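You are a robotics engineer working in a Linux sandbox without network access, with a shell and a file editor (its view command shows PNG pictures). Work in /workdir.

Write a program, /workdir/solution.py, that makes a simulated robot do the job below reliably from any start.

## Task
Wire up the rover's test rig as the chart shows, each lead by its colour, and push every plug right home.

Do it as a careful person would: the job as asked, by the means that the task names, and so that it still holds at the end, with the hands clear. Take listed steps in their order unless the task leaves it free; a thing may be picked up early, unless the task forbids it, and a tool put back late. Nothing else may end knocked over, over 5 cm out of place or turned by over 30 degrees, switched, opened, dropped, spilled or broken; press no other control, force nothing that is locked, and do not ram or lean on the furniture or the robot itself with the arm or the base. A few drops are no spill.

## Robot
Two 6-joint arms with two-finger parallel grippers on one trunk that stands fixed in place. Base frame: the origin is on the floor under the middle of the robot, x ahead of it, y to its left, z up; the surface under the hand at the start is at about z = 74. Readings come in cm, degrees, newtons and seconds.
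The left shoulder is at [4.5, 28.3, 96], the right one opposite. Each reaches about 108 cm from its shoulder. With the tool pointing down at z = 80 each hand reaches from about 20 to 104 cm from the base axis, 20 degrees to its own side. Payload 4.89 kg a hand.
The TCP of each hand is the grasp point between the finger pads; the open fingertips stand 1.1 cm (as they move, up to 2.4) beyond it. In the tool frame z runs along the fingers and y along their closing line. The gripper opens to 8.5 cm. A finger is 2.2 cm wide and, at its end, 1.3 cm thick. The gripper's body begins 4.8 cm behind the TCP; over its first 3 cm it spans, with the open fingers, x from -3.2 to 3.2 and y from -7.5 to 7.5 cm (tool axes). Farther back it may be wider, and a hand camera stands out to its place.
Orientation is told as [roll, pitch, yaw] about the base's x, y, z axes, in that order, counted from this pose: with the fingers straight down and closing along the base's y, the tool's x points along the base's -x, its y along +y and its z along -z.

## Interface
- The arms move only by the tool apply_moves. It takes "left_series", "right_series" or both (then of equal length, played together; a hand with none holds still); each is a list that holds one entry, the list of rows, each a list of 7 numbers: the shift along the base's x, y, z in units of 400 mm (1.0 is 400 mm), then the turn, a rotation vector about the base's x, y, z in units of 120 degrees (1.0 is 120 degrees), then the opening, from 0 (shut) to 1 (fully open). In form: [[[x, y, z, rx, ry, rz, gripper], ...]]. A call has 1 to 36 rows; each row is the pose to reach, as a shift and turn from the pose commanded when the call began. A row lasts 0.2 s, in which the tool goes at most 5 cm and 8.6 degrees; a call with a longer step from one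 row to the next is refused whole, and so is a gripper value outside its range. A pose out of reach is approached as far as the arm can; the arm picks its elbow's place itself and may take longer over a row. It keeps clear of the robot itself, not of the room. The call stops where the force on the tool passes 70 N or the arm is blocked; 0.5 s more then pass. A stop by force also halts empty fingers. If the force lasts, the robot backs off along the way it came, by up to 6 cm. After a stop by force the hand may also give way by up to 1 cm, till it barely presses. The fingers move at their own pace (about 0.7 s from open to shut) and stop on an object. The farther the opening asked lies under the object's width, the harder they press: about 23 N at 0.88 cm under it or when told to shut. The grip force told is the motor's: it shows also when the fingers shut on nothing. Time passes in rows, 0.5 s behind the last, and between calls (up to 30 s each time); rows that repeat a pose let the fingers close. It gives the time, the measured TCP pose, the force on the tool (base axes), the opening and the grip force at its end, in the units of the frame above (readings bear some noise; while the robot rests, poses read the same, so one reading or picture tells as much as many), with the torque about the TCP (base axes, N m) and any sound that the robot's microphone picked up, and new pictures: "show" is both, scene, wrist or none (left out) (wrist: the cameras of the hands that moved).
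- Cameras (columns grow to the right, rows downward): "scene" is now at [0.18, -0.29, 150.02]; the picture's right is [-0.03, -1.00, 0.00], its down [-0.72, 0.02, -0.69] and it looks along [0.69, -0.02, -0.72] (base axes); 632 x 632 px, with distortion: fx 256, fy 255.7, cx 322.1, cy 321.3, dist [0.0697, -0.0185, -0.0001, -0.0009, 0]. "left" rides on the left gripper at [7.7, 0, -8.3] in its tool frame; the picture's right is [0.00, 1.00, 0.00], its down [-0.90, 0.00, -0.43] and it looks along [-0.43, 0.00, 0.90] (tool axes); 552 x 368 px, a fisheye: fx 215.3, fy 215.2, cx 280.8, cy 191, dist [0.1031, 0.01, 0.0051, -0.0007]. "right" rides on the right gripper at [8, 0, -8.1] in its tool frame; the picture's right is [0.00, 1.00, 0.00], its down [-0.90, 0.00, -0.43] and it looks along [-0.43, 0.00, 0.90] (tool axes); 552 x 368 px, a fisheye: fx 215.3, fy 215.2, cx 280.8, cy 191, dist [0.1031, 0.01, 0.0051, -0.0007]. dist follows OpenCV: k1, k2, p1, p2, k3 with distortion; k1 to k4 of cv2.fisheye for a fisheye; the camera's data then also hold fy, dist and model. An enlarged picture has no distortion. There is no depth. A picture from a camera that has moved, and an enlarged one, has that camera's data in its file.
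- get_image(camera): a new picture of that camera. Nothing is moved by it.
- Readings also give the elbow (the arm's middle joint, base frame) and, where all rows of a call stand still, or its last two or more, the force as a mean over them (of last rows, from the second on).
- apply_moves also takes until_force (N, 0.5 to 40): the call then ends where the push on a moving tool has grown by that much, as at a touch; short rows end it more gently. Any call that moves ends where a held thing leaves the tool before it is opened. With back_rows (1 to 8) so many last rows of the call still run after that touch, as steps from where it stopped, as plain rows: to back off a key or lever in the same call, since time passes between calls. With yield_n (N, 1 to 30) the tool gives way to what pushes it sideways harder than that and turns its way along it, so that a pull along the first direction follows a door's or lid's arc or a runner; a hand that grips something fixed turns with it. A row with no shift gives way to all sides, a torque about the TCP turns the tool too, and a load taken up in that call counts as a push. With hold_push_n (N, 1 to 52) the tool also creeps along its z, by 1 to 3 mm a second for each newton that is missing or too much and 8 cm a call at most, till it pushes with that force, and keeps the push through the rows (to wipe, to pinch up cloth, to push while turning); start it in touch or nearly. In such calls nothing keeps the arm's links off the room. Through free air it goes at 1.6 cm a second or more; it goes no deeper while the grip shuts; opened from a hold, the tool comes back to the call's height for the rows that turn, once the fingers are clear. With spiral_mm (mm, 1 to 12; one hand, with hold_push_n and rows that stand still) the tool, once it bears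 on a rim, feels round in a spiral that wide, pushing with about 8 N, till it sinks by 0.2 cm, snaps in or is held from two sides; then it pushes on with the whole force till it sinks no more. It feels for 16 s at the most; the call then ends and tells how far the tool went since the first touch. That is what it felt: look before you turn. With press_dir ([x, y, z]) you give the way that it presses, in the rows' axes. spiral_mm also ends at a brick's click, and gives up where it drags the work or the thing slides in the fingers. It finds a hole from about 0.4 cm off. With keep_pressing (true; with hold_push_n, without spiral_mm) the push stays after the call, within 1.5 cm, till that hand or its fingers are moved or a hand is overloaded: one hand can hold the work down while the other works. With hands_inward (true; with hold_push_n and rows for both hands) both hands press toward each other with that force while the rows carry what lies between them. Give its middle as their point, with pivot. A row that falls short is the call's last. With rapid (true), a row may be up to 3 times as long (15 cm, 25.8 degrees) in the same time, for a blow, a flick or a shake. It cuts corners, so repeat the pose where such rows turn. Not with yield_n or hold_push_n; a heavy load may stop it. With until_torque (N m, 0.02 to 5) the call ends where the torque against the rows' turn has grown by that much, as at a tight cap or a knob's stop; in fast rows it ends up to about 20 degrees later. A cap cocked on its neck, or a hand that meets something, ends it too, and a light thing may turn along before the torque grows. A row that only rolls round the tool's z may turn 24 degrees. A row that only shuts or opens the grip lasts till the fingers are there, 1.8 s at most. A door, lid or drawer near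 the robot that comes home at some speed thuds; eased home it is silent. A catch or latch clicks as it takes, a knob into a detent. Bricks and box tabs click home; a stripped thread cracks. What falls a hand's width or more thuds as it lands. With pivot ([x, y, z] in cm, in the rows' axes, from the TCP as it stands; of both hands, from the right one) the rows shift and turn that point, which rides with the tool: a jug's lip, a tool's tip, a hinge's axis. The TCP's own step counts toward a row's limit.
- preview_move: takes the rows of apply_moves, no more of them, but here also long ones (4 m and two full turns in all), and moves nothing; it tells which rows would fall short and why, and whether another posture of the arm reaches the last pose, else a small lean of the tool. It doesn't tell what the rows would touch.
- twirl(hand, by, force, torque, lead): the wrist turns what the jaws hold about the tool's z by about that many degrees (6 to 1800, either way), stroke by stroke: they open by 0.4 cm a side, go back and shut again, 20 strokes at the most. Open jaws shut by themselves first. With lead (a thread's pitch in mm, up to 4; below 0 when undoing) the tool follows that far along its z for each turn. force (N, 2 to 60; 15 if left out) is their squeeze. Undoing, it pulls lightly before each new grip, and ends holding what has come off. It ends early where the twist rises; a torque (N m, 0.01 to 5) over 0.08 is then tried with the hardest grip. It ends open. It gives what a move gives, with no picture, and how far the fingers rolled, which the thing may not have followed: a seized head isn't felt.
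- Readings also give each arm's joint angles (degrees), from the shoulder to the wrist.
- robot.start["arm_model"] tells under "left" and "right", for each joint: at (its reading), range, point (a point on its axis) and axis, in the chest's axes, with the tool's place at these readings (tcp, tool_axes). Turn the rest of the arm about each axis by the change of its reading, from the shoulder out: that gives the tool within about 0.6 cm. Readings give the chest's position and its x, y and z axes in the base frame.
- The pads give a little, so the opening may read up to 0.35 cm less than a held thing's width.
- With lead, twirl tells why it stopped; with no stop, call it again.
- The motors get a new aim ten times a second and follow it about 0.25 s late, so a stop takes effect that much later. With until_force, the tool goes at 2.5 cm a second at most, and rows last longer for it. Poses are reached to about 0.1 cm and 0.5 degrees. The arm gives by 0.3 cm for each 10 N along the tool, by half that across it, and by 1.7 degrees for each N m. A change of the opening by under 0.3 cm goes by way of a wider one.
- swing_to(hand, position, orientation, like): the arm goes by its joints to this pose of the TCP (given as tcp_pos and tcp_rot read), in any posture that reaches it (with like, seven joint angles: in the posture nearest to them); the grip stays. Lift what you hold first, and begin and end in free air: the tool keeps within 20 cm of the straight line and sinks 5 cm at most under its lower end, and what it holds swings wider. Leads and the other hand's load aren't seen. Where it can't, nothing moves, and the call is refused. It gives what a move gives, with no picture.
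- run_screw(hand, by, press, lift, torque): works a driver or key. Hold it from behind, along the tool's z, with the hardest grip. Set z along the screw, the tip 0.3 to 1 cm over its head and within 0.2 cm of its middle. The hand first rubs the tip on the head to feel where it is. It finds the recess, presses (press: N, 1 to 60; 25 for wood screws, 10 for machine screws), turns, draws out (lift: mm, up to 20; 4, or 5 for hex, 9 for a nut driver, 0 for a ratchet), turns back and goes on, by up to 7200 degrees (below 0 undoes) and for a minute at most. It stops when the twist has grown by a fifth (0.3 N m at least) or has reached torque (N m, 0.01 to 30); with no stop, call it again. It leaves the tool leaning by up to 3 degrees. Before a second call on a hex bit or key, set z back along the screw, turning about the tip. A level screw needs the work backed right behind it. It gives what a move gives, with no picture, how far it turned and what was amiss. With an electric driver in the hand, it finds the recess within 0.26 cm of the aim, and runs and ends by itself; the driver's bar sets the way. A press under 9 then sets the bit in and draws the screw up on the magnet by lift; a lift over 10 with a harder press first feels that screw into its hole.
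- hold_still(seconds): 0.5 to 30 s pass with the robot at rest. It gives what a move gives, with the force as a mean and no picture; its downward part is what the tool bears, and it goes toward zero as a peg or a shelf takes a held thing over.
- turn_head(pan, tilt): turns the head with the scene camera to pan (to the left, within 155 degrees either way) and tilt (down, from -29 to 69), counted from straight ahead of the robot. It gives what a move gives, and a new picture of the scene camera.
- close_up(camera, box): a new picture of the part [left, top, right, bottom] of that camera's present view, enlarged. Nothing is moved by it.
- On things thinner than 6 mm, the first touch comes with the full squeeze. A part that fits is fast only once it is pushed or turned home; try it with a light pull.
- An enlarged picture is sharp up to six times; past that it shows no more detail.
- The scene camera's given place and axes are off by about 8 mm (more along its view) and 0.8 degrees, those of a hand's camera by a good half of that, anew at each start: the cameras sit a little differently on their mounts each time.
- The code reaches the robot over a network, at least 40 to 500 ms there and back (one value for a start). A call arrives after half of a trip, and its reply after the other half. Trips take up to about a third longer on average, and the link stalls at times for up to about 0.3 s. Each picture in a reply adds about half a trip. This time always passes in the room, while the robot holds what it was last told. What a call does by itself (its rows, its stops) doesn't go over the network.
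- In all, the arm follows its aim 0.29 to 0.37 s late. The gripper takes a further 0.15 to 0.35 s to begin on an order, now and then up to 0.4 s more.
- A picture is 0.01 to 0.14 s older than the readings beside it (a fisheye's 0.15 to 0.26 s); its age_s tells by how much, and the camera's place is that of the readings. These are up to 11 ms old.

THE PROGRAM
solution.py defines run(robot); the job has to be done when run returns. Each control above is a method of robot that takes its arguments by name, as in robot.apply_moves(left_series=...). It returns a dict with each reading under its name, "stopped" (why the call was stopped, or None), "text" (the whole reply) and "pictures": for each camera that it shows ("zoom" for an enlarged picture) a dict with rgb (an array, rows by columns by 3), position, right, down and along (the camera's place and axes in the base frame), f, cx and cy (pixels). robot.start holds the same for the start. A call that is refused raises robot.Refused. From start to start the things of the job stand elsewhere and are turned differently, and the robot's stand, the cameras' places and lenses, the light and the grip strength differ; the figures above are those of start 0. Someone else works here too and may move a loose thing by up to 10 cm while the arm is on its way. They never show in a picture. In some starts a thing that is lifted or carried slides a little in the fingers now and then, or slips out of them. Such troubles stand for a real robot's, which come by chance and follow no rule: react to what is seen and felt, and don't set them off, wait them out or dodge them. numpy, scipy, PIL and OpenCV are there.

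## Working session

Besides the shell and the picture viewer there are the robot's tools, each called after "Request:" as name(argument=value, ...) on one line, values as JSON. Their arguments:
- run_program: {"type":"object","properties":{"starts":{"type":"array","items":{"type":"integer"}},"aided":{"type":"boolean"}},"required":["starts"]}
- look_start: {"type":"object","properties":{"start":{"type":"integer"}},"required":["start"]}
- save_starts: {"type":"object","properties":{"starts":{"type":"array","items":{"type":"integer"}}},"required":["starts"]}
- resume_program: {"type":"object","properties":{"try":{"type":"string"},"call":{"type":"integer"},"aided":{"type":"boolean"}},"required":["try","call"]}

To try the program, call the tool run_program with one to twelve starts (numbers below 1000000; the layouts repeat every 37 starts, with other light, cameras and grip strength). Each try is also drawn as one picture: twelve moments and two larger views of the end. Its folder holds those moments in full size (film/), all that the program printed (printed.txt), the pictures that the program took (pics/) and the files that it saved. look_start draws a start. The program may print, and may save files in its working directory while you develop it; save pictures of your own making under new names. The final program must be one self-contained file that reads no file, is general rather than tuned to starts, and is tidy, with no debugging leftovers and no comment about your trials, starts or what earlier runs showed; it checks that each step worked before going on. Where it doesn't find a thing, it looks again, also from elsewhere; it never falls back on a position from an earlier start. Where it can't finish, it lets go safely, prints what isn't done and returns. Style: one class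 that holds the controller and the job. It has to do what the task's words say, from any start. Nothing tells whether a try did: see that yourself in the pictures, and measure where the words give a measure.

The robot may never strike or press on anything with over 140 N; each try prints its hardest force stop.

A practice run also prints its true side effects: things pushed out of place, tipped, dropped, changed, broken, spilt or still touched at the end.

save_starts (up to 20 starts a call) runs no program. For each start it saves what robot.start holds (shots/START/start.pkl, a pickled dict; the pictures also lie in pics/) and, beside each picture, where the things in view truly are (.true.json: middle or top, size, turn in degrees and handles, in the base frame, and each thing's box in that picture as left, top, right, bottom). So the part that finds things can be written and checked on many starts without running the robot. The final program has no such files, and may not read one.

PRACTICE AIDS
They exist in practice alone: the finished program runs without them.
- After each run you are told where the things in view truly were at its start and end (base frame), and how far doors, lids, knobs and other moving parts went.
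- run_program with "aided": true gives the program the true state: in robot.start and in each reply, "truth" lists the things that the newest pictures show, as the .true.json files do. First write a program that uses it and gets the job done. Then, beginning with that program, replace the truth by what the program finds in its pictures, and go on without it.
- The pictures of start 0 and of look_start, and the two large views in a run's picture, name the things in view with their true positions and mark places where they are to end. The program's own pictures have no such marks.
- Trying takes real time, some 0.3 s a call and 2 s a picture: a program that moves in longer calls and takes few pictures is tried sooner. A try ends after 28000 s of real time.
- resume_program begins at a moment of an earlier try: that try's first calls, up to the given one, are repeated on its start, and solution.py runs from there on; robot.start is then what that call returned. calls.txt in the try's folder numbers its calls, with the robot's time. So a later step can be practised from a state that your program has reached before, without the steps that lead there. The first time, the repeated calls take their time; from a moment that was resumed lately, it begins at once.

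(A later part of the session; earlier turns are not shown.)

```bash
cd /workdir/dev; sed -n 340,661p job.py; cat dbg.py
```

```text
    def lower(self, hand, place, axes, clearance, gap):
        """Bring the fingertips down over a point till they are so high above the table. Tell whether they got there."""
        goal = tips_at(place, axes, clearance)
        if self.pose(hand)[0][2] > goal[2] + 2:
            above = goal + 2.8 * UP
            if self.travel(hand, above, axes, height=min(self.pose(hand)[0][2], 9), gap=gap, step=0.5, until_force=8):
                self.settle(hand, above, axes)
        if np.linalg.norm((self.pose(hand)[0] - goal)[:2]) < 0.5 and np.linalg.norm(self.force(hand)) < 6:
            self.move(hand, goal, axes=axes, gap=gap, step=0.4, until_force=4)
        if np.linalg.norm(self.pose(hand)[0] - goal) > 0.45:
            self.let_go(hand, gap)
            return False
        return True

    def pinch(self, hand, place, axes, clearance, gap=OPEN):
        """Shut the fingers round a point, with their tips so high above the table."""
        return self.lower(hand, place, axes, clearance, gap) and self.move(hand, gap=0)

    def holds(self, hand):
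        return 1.55 < self.gap(hand) < 2.05

    def let_go(self, hand, gap=OPEN):
        """Open the fingers and lift them clear, giving way to a cable that hangs on them till it drops off."""
        self.move(hand, gap=gap)
        for _ in range(5):
            risen = self.shift(hand, (18 - self.pose(hand)[0][2]) * UP, step=0.5, rest=2, until_force=3)
            place, pull = self.pose(hand)[0], self.force(hand) * [1, 1, 0]
            if np.linalg.norm(pull) > 2 or (not risen and place[2] > 7):
                pull += AHEAD * (place[0] < -7)
                self.shift(hand, 2 * pull / max(np.linalg.norm(pull), 1), step=0.4, until_force=3)
            elif risen:
                break

    def lay_down(self, hand, place, axes):
        """Carry the held plug over a place, lower it till it touches the table and let go."""
        self.travel(hand, place * [1, 1, 0] + 6.5 * UP, axes, height=6.5, step=0.5, until_force=6)
        self.move(hand, tips_at(place, axes, 0.15)[2] * UP + self.pose(hand)[0] * [1, 1, 0], step=0.3, until_force=3)
        self.let_go(hand)

    def topple(self, hand, lean, socket):
        """Lay a plug that was grasped on its edge down flat."""
        spot = self.free_spot(socket, 0, hand, lean)
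        self.travel(hand, spot + 6 * UP, tool_axes(0, lean), height=6.5, step=0.5, until_force=6)
        self.move(hand, axes=turn(roll=-46 * SIDE[hand]) @ tool_axes(0, lean))
        self.shift(hand, -6 * UP, step=0.4, until_force=3)
        self.shift(hand, 0.5 * UP)
        self.move(hand, gap=2.4)
        self.shift(hand, 4 * UP - 5 * self.pose(hand)[1][:, 2])

    def tow(self, hand, lean, socket, plan):
        """Draw a plug by its own cable away from the rig and the other plugs. Each new try takes hold farther from it."""
        plug, solids = self.plugs[socket], self.solids(socket)
        own, others = plan['tint'][plug['colour']], foreign(plan, plug['colour'])
        fingers = zone((-1.2, 1.2), (-1.9, 1.9), 0)
        flanks, between = fingers[abs(fingers[:, 1]) > 0.6], fingers[abs(fingers[:, 1]) < 0.8]
        choices = []
        for k, (place, yaw) in list(enumerate(trace_cable(plan, plug)))[3:]:
            on = lambda image, shape: read(plan, image, put(shape + place[2] * UP, place, yaw)).mean()
            cost = (10 * on(others, between) + 5 * on(others, fingers) + 5 * on(own, flanks)
                    + 2 * (1 - on(own, zone((-1, 1), (0, 0), 0))) + 0.04 * abs(k - 9 * (self.failures[socket] % 4)))
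            if slack(place, yaw, 1.4, solids) > 0.2 and self.reach_left(hand, place, tool_axes(facing(yaw), lean)) > 0:
                choices.append((cost, k, place, yaw))
        _, k, place, yaw = min(choices, default=(None,) * 4)
        if choices and self.pinch(hand, place, tool_axes(facing(yaw), lean), 0.06, gap=1.1):
            if self.gap(hand) > 0.1:
                self.pull(hand, socket, yaw, np.clip(plug['place'][0] + 11.5 + 0.1 * k, 4.5, 9))
            self.let_go(hand, gap=1.4)

    def pull(self, hand, socket, yaw, length):
        """Pull a pinched cable that lies at this yaw backward, and aside to where its plug has room."""
        place, solids = self.plugs[socket]['place'], self.solids(socket)
        homeward = np.sign(SOCKETS[socket] - place[1])
        aside = max(np.arange(-4, 4.1, 0.5) * homeward,
                    key=lambda by: min(slack(place + by * LEFT, 0, OPEN, solids), 1) - 0.1 * abs(by) + 0.03 * by * homeward)
        here, axes = self.pose(hand)
        swing = -np.clip(yaw / 2, -25, 25)
        start, back = here + UP + aside * LEFT, -length * turn(yaw=np.clip(yaw, -90, 90) + swing)[:, 0]
        self.move(hand, here + UP, start + 0.4 * back, start + back, axes=turn(yaw=swing) @ axes, step=0.4, until_force=4)
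        self.shift(hand, -0.7 * UP, step=0.3, until_force=3)

    def brush(self, hand, lean, socket, plan):
        """Come down beside the cables that run over a plug, and push them aside with the backs of the opening fingers."""
        plug, height = self.plugs[socket], 2 * BODY[2] + 0.12
        middle, yaw, _ = self.best_grip(socket)
        entry = plug['place'] + turn(yaw=plug['yaw']) @ way_in(plan, plug, self.solids(socket))
        self.move(hand, gap=0)
        if not self.lower(hand, entry, tool_axes(yaw, lean), height, 0):
            return False
        self.move(hand, tips_at(middle, tool_axes(yaw, lean), height), gap=0, step=0.3, until_force=4)
        self.move(hand, gap=OPEN)
        self.refine(hand, plug, self.look_at_grip(hand), [0.5, 0.4, 0, 0, 0, 8])
        middle, yaw, _ = self.best_grip(socket)
        self.settle(hand, tips_at(middle, tool_axes(yaw, lean), height), tool_axes(yaw, lean))
        return True

    def grasp(self, hand, lean, socket):
        """Take a loose plug by its body, and give how it sits in the fingers. If that fails, free it for later."""
        plan, seen = self.hover(hand, lean, socket)
        plug = self.plugs[socket]
        self.misses[socket] += 1
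        if not seen or self.hemmed_in(socket) or self.misses[socket] > 2:
            if seen or self.misses[socket] > 1:
                self.misses[socket] = 0
                self.tow(hand, lean, socket, plan)
            return None
        tangled = np.max(list(cables_at(plan, plug).values())) > 0.3
        if tangled and not self.brush(hand, lean, socket, plan):
            return None
        middle, yaw, _ = self.best_grip(socket)
        if not self.pinch(hand, middle, tool_axes(yaw, lean), 0.48 if tangled else 0.14):
            return None
        place, axes = self.pose(hand)
        held = ((plug['place'] - place) @ axes * [1, 0, 1], tool_axes(0, lean).T)
        if 1.05 < self.gap(hand) <= 1.55:
            self.topple(hand, lean, socket)
            return None
        if self.holds(hand) and facing(plug['yaw']) == plug['yaw']:
            view = self.look_at_grip(hand)
            held = self.refit(hand, plug['colour'], held, view)
            if tangled:
                plan = plan_view(view, plug['place'][:2] - 6, plug['place'][:2] + 6, 0.06)
                held = held if max(lengths[0] for lengths in cables_at(plan, plug).values()) < 0.8 else None
        if not held or not self.holds(hand):
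            self.let_go(hand)
            return None
        if tangled:
            back = place + 0.3 * UP - 2.5 * turn(yaw=plug['yaw'])[:, 0]
            self.move(hand, place + 0.3 * UP, back, step=0.4, until_force=3)
        self.misses[socket] = 0
        return held

    def draw_back(self, socket):
        """Tow a loose plug away from the rig."""
        self.drawn[socket] += 1
        hand, lean = self.choose_hand((self.plugs[socket]['place'], facing(self.plugs[socket]['yaw']))) or (None, 0)
        if hand:
            plan, seen = self.hover(hand, lean, socket)
            if seen:
                self.tow(hand, lean, socket, plan)

    def fetch(self, socket):
        """Take a loose plug to its socket, or to a better place if it can't go there at once. Tell if it is home."""
        lying = (self.plugs[socket]['place'], facing(self.plugs[socket]['yaw']))
        direct = self.choose_hand(lying, (seat(socket), 0))
        hand, lean = direct or self.choose_hand(lying) or (None, 0)
        held = hand and self.grasp(hand, lean, socket)
        if not held:
            return False
        plug, axes = self.plugs[socket], self.pose(hand)[1]
        yaw = 0 if facing(plug['yaw']) == plug['yaw'] else np.copysign(80, plug['yaw'])
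        if direct and not yaw and self.insert(hand, socket, held):
            return True
        if self.holds(hand):
            self.lay_down(hand, self.free_spot(socket, yaw, hand, lean), turn(yaw=yaw - plug['yaw']) @ axes)
        else:
            self.let_go(hand)
        return False

    # Plugging in

    def refit(self, hand, colour, held, view):
        """How the plug sits in the fingers now, given how it sat before: its place and axes in the tool's frame."""
        place, axes = self.pose(hand)
        expected = (place + axes @ held[0], axes @ held[1])
        fit = fit_plug(view, colour, self.grey[hand], *expected, [0.2, 0.15, 0, 0, 0, 0])
        slid = fit_plug(view, colour, self.grey[hand], *expected, [0.5, 0.12, 0.6, 0, 22, 0])
        if slid['fit'] > fit['fit'] + 0.08 or abs(fit['change'][0]) > 0.3:
            fit = slid
        return ((fit['place'] - place) @ axes, axes.T @ fit['axes']) if fit['fit'] > 0.45 else None

    def insert(self, hand, socket, held):
        """Carry the held plug to its socket and push it home. If that fails, the plug stays clear of the socket."""
        colour, target = LEAD[socket], mouth(socket)
        before = lambda gap: target - (BODY[0] + TIP[colour] + gap) * AHEAD - held[1].T @ held[0]
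        if not self.travel(hand, before(1.6), held[1].T, height=6.7, step=0.5, until_force=6):
            return False
        for attempt in range(4):
            self.settle(hand, before(1.6), held[1].T)
            view = self.look_at_grip(hand)
            held = self.holds(hand) and self.refit(hand, colour, held, view)
            if not held or not -0.15 < held[1][2, 0] < 0.5:
                return False
            seen = find_socket(view, socket, 0.45)
            if seen is not None:
                target = mouth(socket) + (seen - mouth(socket)) * [0, 1, 0.5]
            gap = 0.4 if attempt else 0.3
            self.move(hand, before(gap), axes=held[1].T, step=0.5, until_force=8)
            if not self.settle(hand, before(gap), held[1].T):
                return False
            self.heard = ''
            if attempt:
                ahead = turn(yaw=self.rig[3]) @ AHEAD
                self.move(hand, rest=2, hold_push_n=17, spiral_mm=5, press_dir=ahead.tolist())
            else:
                self.move(hand, before(-TIP[colour] - 0.5), step=0.15, until_force=16)
            place, axes = self.pose(hand)
            depth = (place + axes @ (held[0] + held[1][:, 0] * (BODY[0] + TIP[colour])))[0]
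            if ('snap' in self.heard or depth > 0.55) and self.press_home(hand):
                self.let_go(hand)
                return True
            self.shift(hand, -1.8 * AHEAD, step=0.3)
            self.move(hand, before(1.6), axes=held[1].T, step=0.5)
        return False

    def press(self, hand, push):
        """Push the held plug against its stop with this force, and take the load off it again."""
        self.shift(hand, 1.5 * AHEAD, step=0.1, until_force=max(4, push + min(self.force(hand)[0], 0)))
        for _ in range(2):
            if np.linalg.norm(self.force(hand)) > 2.5:
                self.shift(hand, self.force(hand) * [0.015, 0.015, 0.025], rest=1)

    def press_home(self, hand):
        """Press the held plug harder till it snaps in, and once more after that. Tell if it snapped."""
        for push in (20, 26, 32):
            snapped = 'snap' in self.heard
            self.press(hand, push)
            if snapped:
                break
        return 'snap' in self.heard

    def inspect(self, socket):
        """Look at the plug in a socket. Gives its pose and how that differs from home, or None if it has come out."""
        hand, _ = self.choose_hand((seat(socket), 0))
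        self.take_hand(hand)
        self.travel(hand, seat(socket) + [-2.5, 0, 6.5], tool_axes(0, 28), height=11, gap=OPEN, step=4.5, rest=2)
        view = self.look(hand, seat(socket) + points([2.5, -6, 0, 0], [0, 0, 3.5, -3.5], 0))
        fit = fit_plug(view, LEAD[socket], self.grey.get(hand, self.table['grey']), seat(socket), np.eye(3),
                       [0.4, 0.12, 0.05, 0, 6, 5], pivot=BODY[0])
        return fit if fit['fit'] > 0.4 else None

    def is_home(self, socket, tolerance):
        fit = self.inspect(socket)
        if not fit:
            self.seated.discard(socket)
        return fit and fit['change'][0] > -tolerance and abs(fit['change'][4:]).max() < 35 * tolerance

    def push_again(self, socket, push):
        """Take hold of the plug in a socket, level it and push it against its stop."""
        fit = self.inspect(socket)
        hand, lean = self.choose_hand((seat(socket), 0))
        if fit and self.pinch(hand, (fit['place'] + seat(socket)) / 2, tool_axes(0, lean), fit['place'][2] - 0.5):
            depth, pitch = fit['change'][[0, 4]]
            if abs(pitch) > 6:
                nose, (place, axes) = mouth(socket) + depth * AHEAD, self.pose(hand)
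                self.move(hand, nose + turn(pitch=-pitch) @ (place - nose), axes=turn(pitch=-pitch) @ axes, step=0.1)
            self.press(hand, push)
            self.let_go(hand)

    def unplug(self, socket):
        """Take a plug out of its socket again and lay it down."""
        hand, lean = self.choose_hand((seat(socket), 0))
        self.take_hand(hand)
        self.travel(hand, seat(socket) + 7 * UP, tool_axes(0, lean), gap=OPEN, step=4.5, rest=2)
        if self.pinch(hand, seat(socket), tool_axes(0, lean), SOCKET_Z - 0.5):
            if self.shift(hand, -3 * AHEAD, step=0.2, until_force=30):
                self.seated.discard(socket)
                self.lay_down(hand, self.free_spot(socket, 0, hand, lean), tool_axes(0, lean))
            else:
                self.press(hand, 24)
                self.let_go(hand)

    def in_the_way(self, socket):
        """A seated plug that has to come out because this socket's plug can't be got past it, or None."""
        plug = self.plugs[socket]
        nearest = min(self.seated, key=lambda name: distance(self.plugs[name], plug), default=None)
        stuck = self.failures[socket] % 6 >= (3 if self.hemmed_in(socket) else 5)
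        return nearest if nearest and stuck and distance(self.plugs[nearest], plug) < 7 else None

    # The job

    def secure(self):
        """Push every plug once more, as work beside it may have eased it out, and look at each. Tell if all are home."""
        doubtful = plugged = [socket for socket in SOCKETS if socket in self.seated]
        for push, tolerance in ((22, 0.18), (28, 0.25), (34, 0.32)):
            for socket in doubtful:
                self.push_again(socket, push)
            doubtful = [socket for socket in plugged if not self.is_home(socket, tolerance)]
            if not doubtful or not self.seated.issuperset(plugged):
                return not doubtful
        for socket in doubtful:
            self.unplug(socket)
            self.seated.discard(socket)
        return False

    def wire(self):
        for _ in range(70):
            self.survey()
            socket = self.next_socket()
            if socket is None:
                if self.secure():
                    return
            elif self.endangered(socket):
                self.draw_back(self.endangered(socket))
            elif self.in_the_way(socket):
                self.unplug(self.in_the_way(socket))
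                self.failures[socket] += 1
            elif self.fetch(socket):
                self.seated.add(socket)
            else:
                self.failures[socket] += 1

    def do_job(self):
        try:
            self.take_hand(None)
            if self.find_rig():
                self.wire()
            else:
                print('The rig was not found.')
        except self.robot.Refused as refusal:
            print('A move was refused:', refusal)
        for hand in SIDE:
            if self.grip[hand] == 0:
                self.shift(hand, (2.6 - self.pose(hand)[0][2]) * UP, step=0.4, until_force=3)
                self.let_go(hand)
            self.park(hand)
        missing = [f'{LEAD[socket]} lead in {socket}' for socket in SOCKETS if socket not in self.seated]
        print('Not done: ' + ', '.join(missing) if missing else 'All ten plugs are home.')


def run(robot):
    Wiring(robot).do_job()


import pickle, sys, traceback
np.set_printoptions(precision=2,suppress=True,linewidth=250)
LOG=open('log.txt','w',buffering=1)
def fmt(a):
    if isinstance(a,dict):
        if 'tint' in a or 'rgb' in a: return '<pic>'
        if 'yaw' in a: return '%s%s y%.0f s%.2f'%(a['colour'][0],a['place'][:2],a['yaw'],a.get('score',9))
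        if 'fit' in a: return 'fit%.2f %s'%(a['fit'],a['change'])
        return '{'+' '.join('%s:%s'%(k,fmt(v)) for k,v in a.items())+'}'
    if isinstance(a,(tuple,list)): return '('+' '.join(map(fmt,a))+')'
    if isinstance(a,np.ndarray) and a.size>12: return '<arr>'
    if isinstance(a,np.ndarray) and a.shape==(3,3): return 'R%s'%Rotation.from_matrix(a if a[2,2]>0 else a@DOWNWARD).as_euler('xyz',degrees=True).round(1)
    if isinstance(a,float): return '%.2f'%a
    return str(a)
class Spy:
    def __init__(s,robot,w): s.r=robot; s.w=w; s.start=robot.start; s.Refused=robot.Refused; s.calls=0
    def __getattr__(s,name):
        def call(**k):
            r=getattr(s.r,name)(**k); s.calls+=1
            if r.get('truth'): s.w.tr=r['truth']
            heard=[l for l in r['text'].split('\n') if l.startswith('heard')]
            if name=='apply_moves':
                h='left' if 'left_series' in k else 'right'; s.w.state.update(r)
                opts={a:b for a,b in k.items() if 'series' not in a and a!='press_dir'}
                if r['stopped'] or heard or 'spiral_mm' in k or k.get('until_force',0)>9:
                    s.w.log('     mv',h[0],opts,s.w.pose(h),'F',s.w.force(h),'gap',s.w.gap(h),str(r['stopped'])[:110],*heard)
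            return r
        return call
class Dbg(Wiring):
    n=0; tr=None
    def __init__(s,robot): Wiring.__init__(s,Spy(robot,s))
    def log(s,*a): print('%4.0f c%d'%(s.state['time_s'],s.robot.calls),*map(fmt,a),file=LOG)
    def true_plugs(s):
        out=[]
        for t in s.tr or []:
            if t['name'].endswith(' plug'):
                c=t['name'].split()[0]; y=t.get('yaw',0)+90
                out.append(dict(colour=c,yaw=y-s.rig[3],score=t.get('tilt',0),place=s.in_rig(np.array(t['centre'])+turn(yaw=y)[:,0]*(0.5-TIP[c]/2))))
        return out
    def near(s,c,p):
        T=[t for t in s.true_plugs() if t['colour']==c]
        if not T: return ''
        t=min(T,key=lambda t:np.linalg.norm(t['place']-p))
        return 'err%s tyaw%.0f tilt%.0f'%(p-t['place'],t['yaw'],t['score'])
    def look(s,camera,places):
        v=Wiring.look(s,camera,places); s.n+=1
        f=sys._getframe(1); tag=f.f_code.co_name
        if tag=='look_at_grip': tag=f.f_back.f_code.co_name
        d=dict(v,camera=camera,plugs=s.true_plugs(),tcp={h:s.pose(h) for h in SIDE},seated=set(s.seated),rig=s.rig,grey=dict(s.grey),rgb=cv2.imencode('.png',v['rgb'])[1])
        pickle.dump(d,open('%03d_%s.pkl'%(s.n,tag),'wb')); s.log('   pic',s.n,tag)
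        return v
    def close_up(s,camera,places):
        v=Wiring.close_up(s,camera,places)
        if CALIB:
            s.n+=1; pickle.dump(dict(v,camera=camera,rig=s.rig.copy(),mount=dict(s.mount),rgb=cv2.imencode('.png',v['rgb'])[1]),open('%03d_sight.pkl'%s.n,'wb'))
        return v
    def wire(s):
        if not CALIB: Wiring.wire(s)
    def sight(s,camera,*a):
        r=Wiring.sight(s,camera,*a)
        if camera=='scene' or not r or CALIB: s.log('sight',camera,r,len(s.sightings[-1][2]) if r else 0,s.rig,s.mount)
        return r
    def survey(s):
        Wiring.survey(s); L=[s.plugs[k] for k in s.loose()]
        e=[min([np.linalg.norm((t['place']-p['place'])[:2]) for t in s.true_plugs() if t['colour']==p['colour']],default=-1) for p in L]
        s.log('survey',len(s.seated),L,np.array(e).round(1))
    def fetch(s,k):
        s.log('PLAN',(k,),s.plugs[k],{'risk':float(s.risk_to_partner(k)),'room':float(s.best_grip(k)[2])})
        r=Wiring.fetch(s,k); s.log('  fetch ->',r); return r
    def harm(s,a,b): return Wiring.harm(s,b,a) if STRESS else Wiring.harm(s,a,b)
    def endangered(s,k): return None if STRESS else Wiring.endangered(s,k)
    def hover(s,hand,lean,socket):
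        r=Wiring.hover(s,hand,lean,socket); p=s.plugs[socket]
        if r[1]: s.log('  hover',hand,lean,p,s.near(p['colour'],p['place']),{c:l for c,l in cables_at(r[0],p).items() if l.max()>.1},'hem'*bool(s.hemmed_in(socket)),'grip',(s.best_grip(socket)[0]-p['place'])@turn(yaw=p['yaw']),float(s.best_grip(socket)[1]),float(s.best_grip(socket)[2]))
        else: s.log('  hover lost')
        return r
    def refit(s,hand,colour,held,view):
        r=Wiring.refit(s,hand,colour,held,view); p,A=s.pose(hand)
        s.log('  refit',r,s.near(colour,p+A@r[0]) if r else '')
        return r
def _wrap(name,pre):
    def f(s,*a,**k):
        if pre: s.log(name.upper(),*a,*k.values())
        r=getattr(Wiring,name)(s,*a,**k)
        s.log('  '+name,*([] if pre else a),'->',r,*([s.gap(a[0]),s.pose(a[0])[0]] if name in('pinch','press_home') else []))
        return r
    setattr(Dbg,name,f)
for n in ('tow','brush','lay_down','topple','search','inspect','draw_back','unplug','pull','push_again'): _wrap(n,1)
for n in ('pinch','free_spot','press_home'): _wrap(n,0)
def _wrapf(name):
    g=globals()[name]
    def f(*a,**k):
        r=g(*a,**k)
        if sys._getframe(1).f_code.co_name!='find_sockets' and W[0].table is not None: W[0].log('     '+name,r if name=='fit_plug' or r is None else r-mouth(a[1]))
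        return r
    globals()[name]=f
W=[None]
_wrapf('fit_plug'); _wrapf('find_socket')
_way=way_in
def way_in(*a): r=_way(*a); W[0].log('   way',r); return r
STRESS=False
CALIB=False
def run(robot):
    W[0]=w=Dbg(robot)
    try: w.do_job()
    except Exception: w.log(traceback.format_exc()); print(traceback.format_exc()[-600:]); return
    w.look('scene',points([0,0,-26,-26],[34,-42,34,-42],0))
    w.log('END',w.failures,[(t['colour'][0],t['place'],round(t['yaw']),t['score']) for t in w.true_plugs()])
    print('t=%.0f'%w.state['time_s'],{k:v for k,v in w.failures.items() if v})
```

Request:
run_program(starts=[0,1,2,5,10,11,15,19,82,90,81,78], aided=true)

```text
start 0: the program ran to its end; ended at 907 s after 422 calls; force stops 0; side effects: none; picture: runs/019_start0/film.png
truly, at the start (base frame, cm): white lead middle [64.0, 4.8, 74.3]; white plug middle [75.2, 10.8, 74.6], turned -75.0 degrees; white plug middle [76.7, 5.4, 74.6], turned -75.0 degrees; blue lead middle [58.8, 17.7, 74.3]; blue plug middle [70.7, 22.2, 74.6], turned -82.0 degrees; blue plug middle [71.5, 16.7, 74.6], turned -82.0 degrees; yellow lead middle [62.9, -18.1, 74.3]; yellow plug middle [74.4, -12.3, 74.6], turned -76.0 degrees; yellow plug middle [75.8, -17.7, 74.6], turned -76.0 degrees; green lead middle [63.9, -4.9, 74.3]; green plug middle [75.9, -0.1, 74.6], turned -80.0 degrees; green plug middle [76.9, -5.6, 74.6], turned -80.0 degrees; red lead middle [64.9, -31.2, 74.3]; red plug middle [75.5, -24.0, 74.6], turned -68.0 degrees; red plug middle [77.5, -29.2, 74.6], turned -68.0 degrees
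truly, at the end (base frame, cm): white lead middle [71.2, 14.7, 75.3]; white plug middle [82.9, 24.0, 76.8], turned -90.0 degrees; white plug middle [82.9, 9.1, 76.8], turned -90.0 degrees; blue lead middle [70.8, 11.7, 75.4]; blue plug middle [82.9, 16.0, 76.8], turned -90.0 degrees; blue plug middle [82.9, 5.3, 76.8], turned -90.0 degrees; yellow lead middle [71.2, -6.8, 75.3]; yellow plug middle [83.1, 1.5, 76.8], turned -90.0 degrees; yellow plug middle [83.2, -12.9, 76.8], turned -90.0 degrees; green lead middle [71.5, -10.3, 75.3]; green plug middle [83.1, -2.2, 76.8], turned -90.0 degrees; green plug middle [83.2, -20.9, 76.8], turned -90.0 degrees; red lead middle [71.9, -17.4, 75.3]; red plug middle [83.0, -6.1, 76.8], turned -90.0 degrees; red plug middle [83.0, -29.0, 76.8], turned -90.0 degrees
All ten plugs are home.
t=906 {}

start 1: the program ran to its end; ended at 882 s after 453 calls; force stops 1, the hardest at 70 N; side effects: none; picture: runs/019_start1/film.png
truly, at the start (base frame, cm): white lead middle [61.3, 9.3, 74.3]; white plug middle [73.9, 11.3, 74.6], turned -93.0 degrees; white plug middle [73.6, 5.7, 74.6], turned -93.0 degrees; blue lead middle [57.8, 27.3, 74.3]; blue plug middle [70.5, 28.7, 74.6], turned -97.0 degrees; blue plug middle [69.9, 23.1, 74.6], turned -97.0 degrees; yellow lead middle [55.4, -13.8, 74.3]; yellow plug middle [68.2, -12.5, 74.6], turned -97.0 degrees; yellow plug middle [67.5, -18.1, 74.6], turned -97.0 degrees; green lead middle [58.6, -1.9, 74.3]; green plug middle [71.5, -1.2, 74.6], turned -100.0 degrees; green plug middle [70.6, -6.8, 74.6], turned -100.0 degrees; red lead middle [54.7, -22.2, 74.3]; red plug middle [67.4, -22.4, 74.6], turned -104.0 degrees; red plug middle [66.1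, -27.9, 74.6], turned -104.0 degrees
truly, at the end (base frame, cm): white lead middle [66.1, 15.1, 75.3]; white plug middle [77.9, 24.0, 76.8], turned -90.0 degrees; white plug middle [77.9, 9.1, 76.8], turned -90.0 degrees; blue lead middle [65.9, 12.1, 75.5]; blue plug middle [77.9, 16.0, 76.8], turned -90.0 degrees; blue plug middle [77.9, 5.3, 76.8], turned -90.0 degrees; yellow lead middle [66.1, -6.7, 75.3]; yellow plug middle [78.1, 1.5, 76.8], turned -90.0 degrees; yellow plug middle [78.1, -13.0, 76.8], turned -90.0 degrees; green lead middle [66.6, -9.9, 75.3]; green plug middle [78.1, -2.3, 76.8], turned -90.0 degrees; green plug middle [78.1, -21.0, 76.8], turned -90.0 degrees; red lead middle [66.8, -17.5, 75.6]; red plug middle [78.0, -6.1, 76.8], turned -89.0 degrees; red plug middle [77.9, -29.0, 76.9], turned -90.0 degrees
All ten plugs are home.
t=882 {}

start 2: the program ran to its end; ended at 935 s after 430 calls; force stops 0; side effects: none; picture: runs/019_start2/film.png
truly, at the start (base frame, cm): white lead middle [60.7, 11.8, 74.3]; white plug middle [73.4, 11.4, 74.6], turned -105.0 degrees; white plug middle [72.0, 5.9, 74.6], turned -105.0 degrees; blue lead middle [56.9, 19.9, 74.3]; blue plug middle [69.1, 23.6, 74.6], turned -86.0 degrees; blue plug middle [69.5, 18.0, 74.6], turned -86.0 degrees; yellow lead middle [59.5, -15.7, 74.3]; yellow plug middle [71.4, -13.6, 74.6], turned -80.0 degrees; yellow plug middle [72.4, -19.1, 74.6], turned -80.0 degrees; green lead middle [57.5, 0.1, 74.3]; green plug middle [70.1, -3.0, 74.6], turned -116.0 degrees; green plug middle [67.6, -8.0, 74.6], turned -116.0 degrees; red lead middle [55.1, -27.9, 74.3]; red plug middle [65.3, -20.1, 74.7], turned -66.0 degrees;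 red plug middle [67.7, -25.2, 74.6], turned -65.0 degrees
truly, at the end (base frame, cm): white lead middle [66.3, 14.6, 75.3]; white plug middle [77.9, 24.0, 76.8], turned -90.0 degrees; white plug middle [77.9, 9.1, 76.8], turned -90.0 degrees; blue lead middle [65.8, 11.6, 75.4]; blue plug middle [77.9, 16.0, 76.8], turned -90.0 degrees; blue plug middle [77.9, 5.3, 76.8], turned -90.0 degrees; yellow lead middle [66.3, -4.3, 75.2]; yellow plug middle [78.2, 1.5, 76.8], turned -90.0 degrees; yellow plug middle [78.1, -13.0, 76.8], turned -90.0 degrees; green lead middle [66.3, -11.6, 75.4]; green plug middle [78.1, -2.3, 76.8], turned -90.0 degrees; green plug middle [78.1, -21.0, 76.8], turned -90.0 degrees; red lead middle [66.9, -17.5, 75.4]; red plug middle [78.0, -6.1, 76.8], turned -90.0 degrees; red plug middle [78.0, -29.0, 76.8], turned -90.0 degrees
All ten plugs are home.
t=934 {}

start 5: the program ran to its end; ended at 934 s after 459 calls; force stops 0; side effects: none; picture: runs/019_start5/film.png
truly, at the start (base frame, cm): white lead middle [58.2, 18.3, 74.4]; white plug middle [70.6, 21.3, 74.6], turned -86.0 degrees; white plug middle [70.6, 15.8, 74.7], turned -90.0 degrees; blue lead middle [58.6, 30.9, 74.3]; blue plug middle [71.4, 31.3, 74.6], turned -101.0 degrees; blue plug middle [70.3, 25.8, 74.6], turned -101.0 degrees; yellow lead middle [63.8, -7.7, 74.3]; yellow plug middle [73.9, 0.2, 74.6], turned -65.0 degrees; yellow plug middle [76.3, -4.8, 74.6], turned -65.0 degrees; green lead middle [60.8, 13.9, 74.3]; green plug middle [73.8, 11.0, 74.6], turned -117.0 degrees; green plug middle [70.5, 6.1, 74.6], turned -107.0 degrees; red lead middle [60.5, -19.9, 74.3]; red plug middle [72.7, -16.3, 74.6], turned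 -86.0 degrees; red plug middle [73.1, -21.8, 74.6], turned -86.0 degrees
truly, at the end (base frame, cm): white lead middle [66.6, 24.0, 75.2]; white plug middle [77.9, 34.0, 76.8], turned -90.0 degrees; white plug middle [77.9, 19.1, 76.8], turned -90.0 degrees; blue lead middle [65.8, 21.5, 75.4]; blue plug middle [77.9, 26.0, 76.9], turned -90.0 degrees; blue plug middle [77.9, 15.3, 76.8], turned -90.0 degrees; yellow lead middle [66.2, 3.1, 75.3]; yellow plug middle [78.1, 11.5, 76.8], turned -90.0 degrees; yellow plug middle [78.1, -3.0, 76.8], turned -90.0 degrees; green lead middle [66.5, -0.5, 75.4]; green plug middle [78.1, 7.7, 76.8], turned -90.0 degrees; green plug middle [78.1, -11.0, 76.8], turned -90.0 degrees; red lead middle [66.8, -7.4, 75.4]; red plug middle [78.0, 3.9, 76.8], turned -90.0 degrees; red plug middle [78.0, -19.0, 76.8], turned -90.0 degrees
All ten plugs are home.
t=934 {}

start 10: the program ran to its end; ended at 896 s after 459 calls; force stops 0; side effects: none; picture: runs/019_start10/film.png
truly, at the start (base frame, cm): white lead middle [68.9, -4.4, 74.3]; white plug middle [79.8, 2.1, 74.6], turned -72.0 degrees; white plug middle [81.6, -3.2, 74.6], turned -72.0 degrees; blue lead middle [68.9, 17.5, 74.3]; blue plug middle [81.5, 19.3, 74.6], turned -95.0 degrees; blue plug middle [81.0, 13.7, 74.6], turned -95.0 degrees; yellow lead middle [60.9, -12.2, 74.3]; yellow plug middle [73.8, -13.2, 74.6], turned -107.0 degrees; yellow plug middle [72.1, -18.5, 74.7], turned -107.0 degrees; green lead middle [72.7, -18.5, 74.3]; green plug middle [85.2, -15.1, 74.6], turned -87.0 degrees; green plug middle [85.4, -20.7, 74.6], turned -87.0 degrees; red lead middle [59.8, -30.7, 74.2]; red plug middle [71.4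, -25.2, 74.6], turned -77.0 degrees; red plug middle [72.6, -30.7, 74.6], turned -77.0 degrees
truly, at the end (base frame, cm): white lead middle [76.1, 5.5, 75.2]; white plug middle [87.9, 14.0, 76.8], turned -90.0 degrees; white plug middle [87.9, -0.9, 76.8], turned -90.0 degrees; blue lead middle [75.9, 2.3, 75.5]; blue plug middle [87.9, 6.1, 76.8], turned -90.0 degrees; blue plug middle [87.9, -4.7, 76.8], turned -90.0 degrees; yellow lead middle [76.0, -15.4, 75.3]; yellow plug middle [88.1, -8.5, 76.8], turned -90.0 degrees; yellow plug middle [88.2, -23.0, 76.8], turned -90.0 degrees; green lead middle [76.4, -22.2, 75.3]; green plug middle [88.2, -12.3, 76.8], turned -90.0 degrees; green plug middle [88.2, -31.0, 76.8], turned -90.0 degrees; red lead middle [76.9, -27.4, 75.4]; red plug middle [88.0, -16.1, 76.8], turned -90.0 degrees; red plug middle [88.0, -39.0, 76.8], turned -90.0 degrees
All ten plugs are home.
t=896 {}

start 11: the program ran to its end; ended at 1135 s after 466 calls; force stops 0; side effects: none; picture: runs/019_start11/film.png
truly, at the start (base frame, cm): white lead middle [63.3, 23.6, 74.3]; white plug middle [76.0, 25.0, 74.6], turned -96.0 degrees; white plug middle [75.4, 19.4, 74.6], turned -96.0 degrees; blue lead middle [65.0, 36.8, 74.3]; blue plug middle [77.7, 36.6, 74.6], turned -104.0 degrees; blue plug middle [76.4, 31.1, 74.6], turned -104.0 degrees; yellow lead middle [62.6, -0.9, 74.3]; yellow plug middle [75.4, -2.8, 74.6], turned -111.0 degrees; yellow plug middle [73.4, -8.0, 74.6], turned -111.0 degrees; green lead middle [63.9, 11.1, 74.3]; green plug middle [76.7, 9.3, 74.6], turned -110.0 degrees; green plug middle [74.8, 4.0, 74.6], turned -110.0 degrees; red lead middle [56.9, -15.1, 74.3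]; red plug middle [69.5, -13.3, 74.6], turned -94.0 degrees; red plug middle [69.1, -18.9, 74.6], turned -94.0 degrees
truly, at the end (base frame, cm): white lead middle [71.2, 24.9, 75.3]; white plug middle [82.9, 34.0, 76.8], turned -90.0 degrees; white plug middle [82.9, 19.1, 76.8], turned -90.0 degrees; blue lead middle [70.8, 21.8, 75.4]; blue plug middle [82.9, 26.0, 76.8], turned -90.0 degrees; blue plug middle [82.9, 15.3, 76.8], turned -90.0 degrees; yellow lead middle [71.1, 3.4, 75.4]; yellow plug middle [83.1, 11.5, 76.8], turned -90.0 degrees; yellow plug middle [83.1, -2.9, 76.8], turned -90.0 degrees; green lead middle [71.7, 0.4, 75.3]; green plug middle [83.1, 7.7, 76.8], turned -90.0 degrees; green plug middle [83.2, -10.9, 76.8], turned -90.0 degrees; red lead middle [71.8, -7.4, 75.5]; red plug middle [83.0, 3.9, 76.8], turned -90.0 degrees; red plug middle [83.0, -19.0, 76.8], turned -90.0 degrees
All ten plugs are home.
t=1134 {'RADIO unit': 1}

start 15: the program ran to its end; ended at 1136 s after 552 calls; force stops 0; side effects: none; picture: runs/019_start15/film.png
truly, at the start (base frame, cm): white lead middle [54.4, 0.9, 74.3]; white plug middle [66.7, -1.5, 74.6], turned -111.0 degrees; white plug middle [65.1, -6.1, 74.6], turned -112.0 degrees; blue lead middle [60.1, 8.4, 74.3]; blue plug middle [72.0, 12.1, 74.6], turned -85.0 degrees; blue plug middle [73.1, 6.6, 74.6], turned -86.0 degrees; yellow lead middle [60.9, -24.1, 74.3]; yellow plug middle [73.8, -23.4, 74.6], turned -100.0 degrees; yellow plug middle [72.9, -28.9, 74.6], turned -100.0 degrees; green lead middle [57.1, -14.6, 74.3]; green plug middle [69.8, -12.1, 74.6], turned -91.0 degrees; green plug middle [69.7, -17.7, 74.6], turned -91.0 degrees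; red lead middle [53.3, -35.1, 74.3]; red plug middle [66.0, -34.3, 74.6], turned -99.0 degrees; red plug middle [65.2, -39.8, 74.6], turned -99.0 degrees
truly, at the end (base frame, cm): white lead middle [66.4, 4.1, 75.2]; white plug middle [77.9, 14.0, 76.7], turned -90.0 degrees; white plug middle [77.9, -0.8, 76.8], turned -90.0 degrees; blue lead middle [65.8, 1.6, 75.4]; blue plug middle [77.9, 6.0, 76.8], turned -90.0 degrees; blue plug middle [77.9, -4.6, 76.8], turned -90.0 degrees; yellow lead middle [66.2, -16.7, 75.3]; yellow plug middle [78.2, -8.5, 76.8], turned -90.0 degrees; yellow plug middle [78.2, -23.0, 76.8], turned -90.0 degrees; green lead middle [66.6, -20.0, 75.3]; green plug middle [78.2, -12.2, 76.8], turned -90.0 degrees; green plug middle [78.1, -31.0, 76.9], turned -90.0 degrees; red lead middle [66.9, -27.4, 75.4]; red plug middle [78.0, -16.1, 76.8], turned -90.0 degrees; red plug middle [78.0, -39.0, 76.8], turned -90.0 degrees
All ten plugs are home.
t=1136 {'RADIO unit': 4}

start 19: the program ran to its end; ended at 1141 s after 465 calls; force stops 0; side effects: none; picture: runs/019_start19/film.png
truly, at the start (base frame, cm): white lead middle [61.6, 7.8, 74.3]; white plug middle [74.1, 7.9, 74.6], turned -95.0 degrees; white plug middle [73.3, 2.4, 74.6], turned -107.0 degrees; blue lead middle [61.6, 18.1, 74.3]; blue plug middle [73.4, 23.3, 74.6], turned -76.0 degrees; blue plug middle [74.3, 17.7, 74.6], turned -79.0 degrees; yellow lead middle [54.7, -17.0, 74.3]; yellow plug middle [67.6, -17.0, 74.6], turned -103.0 degrees; yellow plug middle [66.3, -22.5, 74.6], turned -103.0 degrees; green lead middle [62.7, -13.2, 74.3]; green plug middle [72.6, -11.3, 74.6], turned -58.0 degrees; green plug middle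 [75.6, -16.0, 74.6], turned -58.0 degrees; red lead middle [50.8, -35.1, 74.3]; red plug middle [61.2, -27.6, 74.6], turned -67.0 degrees; red plug middle [63.4, -32.7, 74.6], turned -67.0 degrees
truly, at the end (base frame, cm): white lead middle [66.2, 9.8, 75.3]; white plug middle [77.9, 19.0, 76.8], turned -90.0 degrees; white plug middle [77.9, 4.1, 76.8], turned -90.0 degrees; blue lead middle [65.8, 6.7, 75.4]; blue plug middle [77.9, 11.0, 76.8], turned -90.0 degrees; blue plug middle [77.9, 0.3, 76.8], turned -90.0 degrees; yellow lead middle [66.0, -11.1, 75.3]; yellow plug middle [78.1, -3.5, 76.8], turned -90.0 degrees; yellow plug middle [78.1, -18.0, 76.8], turned -90.0 degrees; green lead middle [67.5, -13.5, 75.4]; green plug middle [78.1, -7.3, 76.8], turned -90.0 degrees; green plug middle [78.1, -26.0, 76.8], turned -90.0 degrees; red lead middle [66.8, -22.4, 75.4]; red plug middle [78.0, -11.1, 76.8], turned -90.0 degrees; red plug middle [78.0, -34.0, 76.8], turned -90.0 degrees
All ten plugs are home.
t=1140 {}

start 82: the program ran to its end; ended at 1096 s after 549 calls; force stops 0; side effects: none; picture: runs/019_start82/film.png
truly, at the start (base frame, cm): white lead middle [60.3, 21.9, 74.3]; white plug middle [73.1, 22.1, 74.6], turned -101.0 degrees; white plug middle [72.0, 16.6, 74.6], turned -101.0 degrees; blue lead middle [60.9, 33.6, 74.3]; blue plug middle [73.6, 32.1, 74.6], turned -109.0 degrees; blue plug middle [71.8, 26.8, 74.6], turned -109.0 degrees; yellow lead middle [62.0, 2.3, 74.3]; yellow plug middle [74.5, -1.1, 74.6], turned -118.0 degrees; yellow plug middle [71.9, -6.1, 74.6], turned -118.0 degrees; green lead middle [59.2, 10.7, 74.3]; green plug middle [72.2, 10.3, 74.6], turned -104.0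 degrees; green plug middle [70.8, 4.9, 74.6], turned -104.0 degrees; red lead middle [58.3, -15.6, 74.3]; red plug middle [71.1, -16.4, 74.6], turned -106.0 degrees; red plug middle [69.5, -21.8, 74.6], turned -106.0 degrees
truly, at the end (base frame, cm): white lead middle [66.2, 24.9, 75.3]; white plug middle [77.9, 34.0, 76.8], turned -90.0 degrees; white plug middle [77.9, 19.1, 76.8], turned -90.0 degrees; blue lead middle [65.8, 21.9, 75.5]; blue plug middle [77.9, 26.0, 76.8], turned -90.0 degrees; blue plug middle [77.9, 15.3, 76.9], turned -90.0 degrees; yellow lead middle [66.0, 4.4, 75.3]; yellow plug middle [78.1, 11.5, 76.8], turned -90.0 degrees; yellow plug middle [78.1, -3.0, 76.8], turned -90.0 degrees; green lead middle [66.3, -1.8, 75.2]; green plug middle [78.1, 7.7, 76.8], turned -90.0 degrees; green plug middle [78.1, -11.0, 76.8], turned -90.0 degrees; red lead middle [66.8, -7.5, 75.5]; red plug middle [78.0, 3.9, 76.8], turned -89.0 degrees; red plug middle [78.0, -19.0, 76.8], turned -90.0 degrees
All ten plugs are home.
t=1096 {'DRIVE': 1}

start 90: the program ran to its end; ended at 948 s after 483 calls; force stops 0; side effects: none; picture: runs/019_start90/film.png
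truly, at the start (base frame, cm): white lead middle [61.2, 8.2, 74.3]; white plug middle [73.8, 10.1, 74.6], turned -94.0 degrees; white plug middle [73.4, 4.5, 74.6], turned -94.0 degrees; blue lead middle [67.2, 22.7, 74.3]; blue plug middle [79.8, 24.7, 74.6], turned -94.0 degrees; blue plug middle [79.4, 19.1, 74.6], turned -94.0 degrees; yellow lead middle [59.4, -18.8, 74.3]; yellow plug middle [72.1, -16.6, 74.6], turned -93.0 degrees; yellow plug middle [71.8, -22.2, 74.6], turned -93.0 degrees; green lead middle [66.6, -0.1, 74.3]; green plug middle [79.5, -0.8, 74.6], turned -105.0 degrees; green plug middle [78.0, -6.2, 74.6], turned -105.0 degrees; red lead middle [64.7, -39.9, 74.3]; red plug middle [75.1, -32.5, 74.6], turned -67.0 degrees; red plug middle [77.3, -37.6, 74.6], turned -67.0 degrees
truly, at the end (base frame, cm): white lead middle [71.1, 10.1, 75.3]; white plug middle [82.9, 19.0, 76.8], turned -90.0 degrees; white plug middle [82.9, 4.1, 76.8], turned -90.0 degrees; blue lead middle [70.8, 7.1, 75.5]; blue plug middle [82.9, 11.0, 76.9], turned -90.0 degrees; blue plug middle [82.9, 0.3, 76.8], turned -90.0 degrees; yellow lead middle [71.1, -11.6, 75.3]; yellow plug middle [83.1, -3.4, 76.8], turned -90.0 degrees; yellow plug middle [83.2, -18.0, 76.8], turned -90.0 degrees; green lead middle [71.6, -14.8, 75.3]; green plug middle [83.1, -7.2, 76.8], turned -90.0 degrees; green plug middle [83.2, -26.0, 76.8], turned -90.0 degrees; red lead middle [71.9, -22.4, 75.4]; red plug middle [83.0, -11.1, 76.8], turned -90.0 degrees; red plug middle [83.0, -34.0, 76.8], turned -90.0 degrees
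All ten plugs are home.
t=948 {}

start 81: the program ran to its end; ended at 937 s after 471 calls; force stops 0; side effects: none; picture: runs/019_start81/film.png
truly, at the start (base frame, cm): white lead middle [71.2, 21.1, 74.3]; white plug middle [83.9, 20.9, 74.6], turned -103.0 degrees; white plug middle [82.6, 15.5, 74.6], turned -103.0 degrees; blue lead middle [63.0, 25.7, 74.4]; blue plug middle [75.8, 25.7, 74.6], turned -103.0 degrees; blue plug middle [74.5, 20.2, 74.6], turned -104.0 degrees; yellow lead middle [63.0, -8.5, 74.3]; yellow plug middle [75.6, -2.3, 74.6], turned -67.0 degrees; yellow plug middle [73.4, -5.7, 74.6], turned -52.0 degrees; green lead middle [72.6, 3.3, 74.3]; green plug middle [84.4, 2.9, 74.6], turned -89.0 degrees; green plug middle [84.5, -2.7, 74.6], turned -89.0 degrees; red lead middle [72.1, -15.8, 74.3]; red plug middle [84.8, -14.1, 74.6], turned -95.0 degrees; red plug middle [84.1, -19.5, 74.6], turned -100.0 degrees
truly, at the end (base frame, cm): white lead middle [76.0, 26.6, 75.4]; white plug middle [87.9, 34.0, 76.8], turned -90.0 degrees; white plug middle [87.9, 19.1, 76.8], turned -90.0 degrees; blue lead middle [75.7, 20.1, 75.2]; blue plug middle [87.9, 26.0, 76.8], turned -90.0 degrees; blue plug middle [87.9, 15.3, 76.8], turned -90.0 degrees; yellow lead middle [76.0, 3.6, 75.3]; yellow plug middle [88.1, 11.5, 76.8], turned -90.0 degrees; yellow plug middle [88.1, -3.0, 76.8], turned -90.0 degrees; green lead middle [77.0, 1.0, 75.3]; green plug middle [88.2, 7.7, 76.8], turned -90.0 degrees; green plug middle [88.1, -11.0, 76.8], turned -90.0 degrees; red lead middle [76.8, -7.4, 75.4]; red plug middle [88.0, 3.9, 76.8], turned -90.0 degrees; red plug middle [88.0, -19.0, 76.8], turned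 -90.0 degrees
All ten plugs are home.
t=937 {'RADIO': 1}

start 78: the program ran to its end; ended at 976 s after 463 calls; force stops 0; side effects: none; picture: runs/019_start78/film.png
truly, at the start (base frame, cm): white lead middle [58.2, 8.3, 74.4]; white plug middle [68.1, 15.9, 74.6], turned -69.0 degrees; white plug middle [70.8, 11.0, 74.6], turned -67.0 degrees; blue lead middle [62.2, 27.9, 74.3]; blue plug middle [74.4, 31.9, 74.6], turned -84.0 degrees; blue plug middle [74.9, 26.3, 74.6], turned -84.0 degrees; yellow lead middle [58.0, -14.7, 74.3]; yellow plug middle [69.3, -8.6, 74.6], turned -74.0 degrees; yellow plug middle [70.9, -13.9, 74.6], turned -74.0 degrees; green lead middle [56.6, 3.3, 74.4]; green plug middle [69.6, 3.1, 74.6], turned -102.0 degrees; green plug middle [68.3, -2.5, 74.6], turned -105.0 degrees; red lead middle [62.3, -28.6, 74.3]; red plug middle [73.2, -22.1, 74.6], turned -72.0 degrees; red plug middle [75.0, -27.4, 74.6], turned -72.0 degrees
truly, at the end (base frame, cm): white lead middle [66.2, 19.7, 75.3]; white plug middle [77.9, 29.0, 76.8], turned -90.0 degrees; white plug middle [77.9, 14.1, 76.8], turned -90.0 degrees; blue lead middle [65.8, 16.7, 75.4]; blue plug middle [77.9, 21.0, 76.8], turned -90.0 degrees; blue plug middle [77.9, 10.3, 76.8], turned -90.0 degrees; yellow lead middle [66.2, -1.9, 75.3]; yellow plug middle [78.1, 6.5, 76.8], turned -90.0 degrees; yellow plug middle [78.1, -7.9, 76.8], turned -90.0 degrees; green lead middle [66.5, -5.7, 75.3]; green plug middle [78.1, 2.7, 76.8], turned -90.0 degrees; green plug middle [78.2, -16.0, 76.8], turned -90.0 degrees; red lead middle [66.9, -12.5, 75.3]; red plug middle [78.0, -1.1, 76.8], turned -90.0 degrees; red plug middle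 [78.0, -24.0, 76.8], turned -90.0 degrees
All ten plugs are home.
t=976 {}
```

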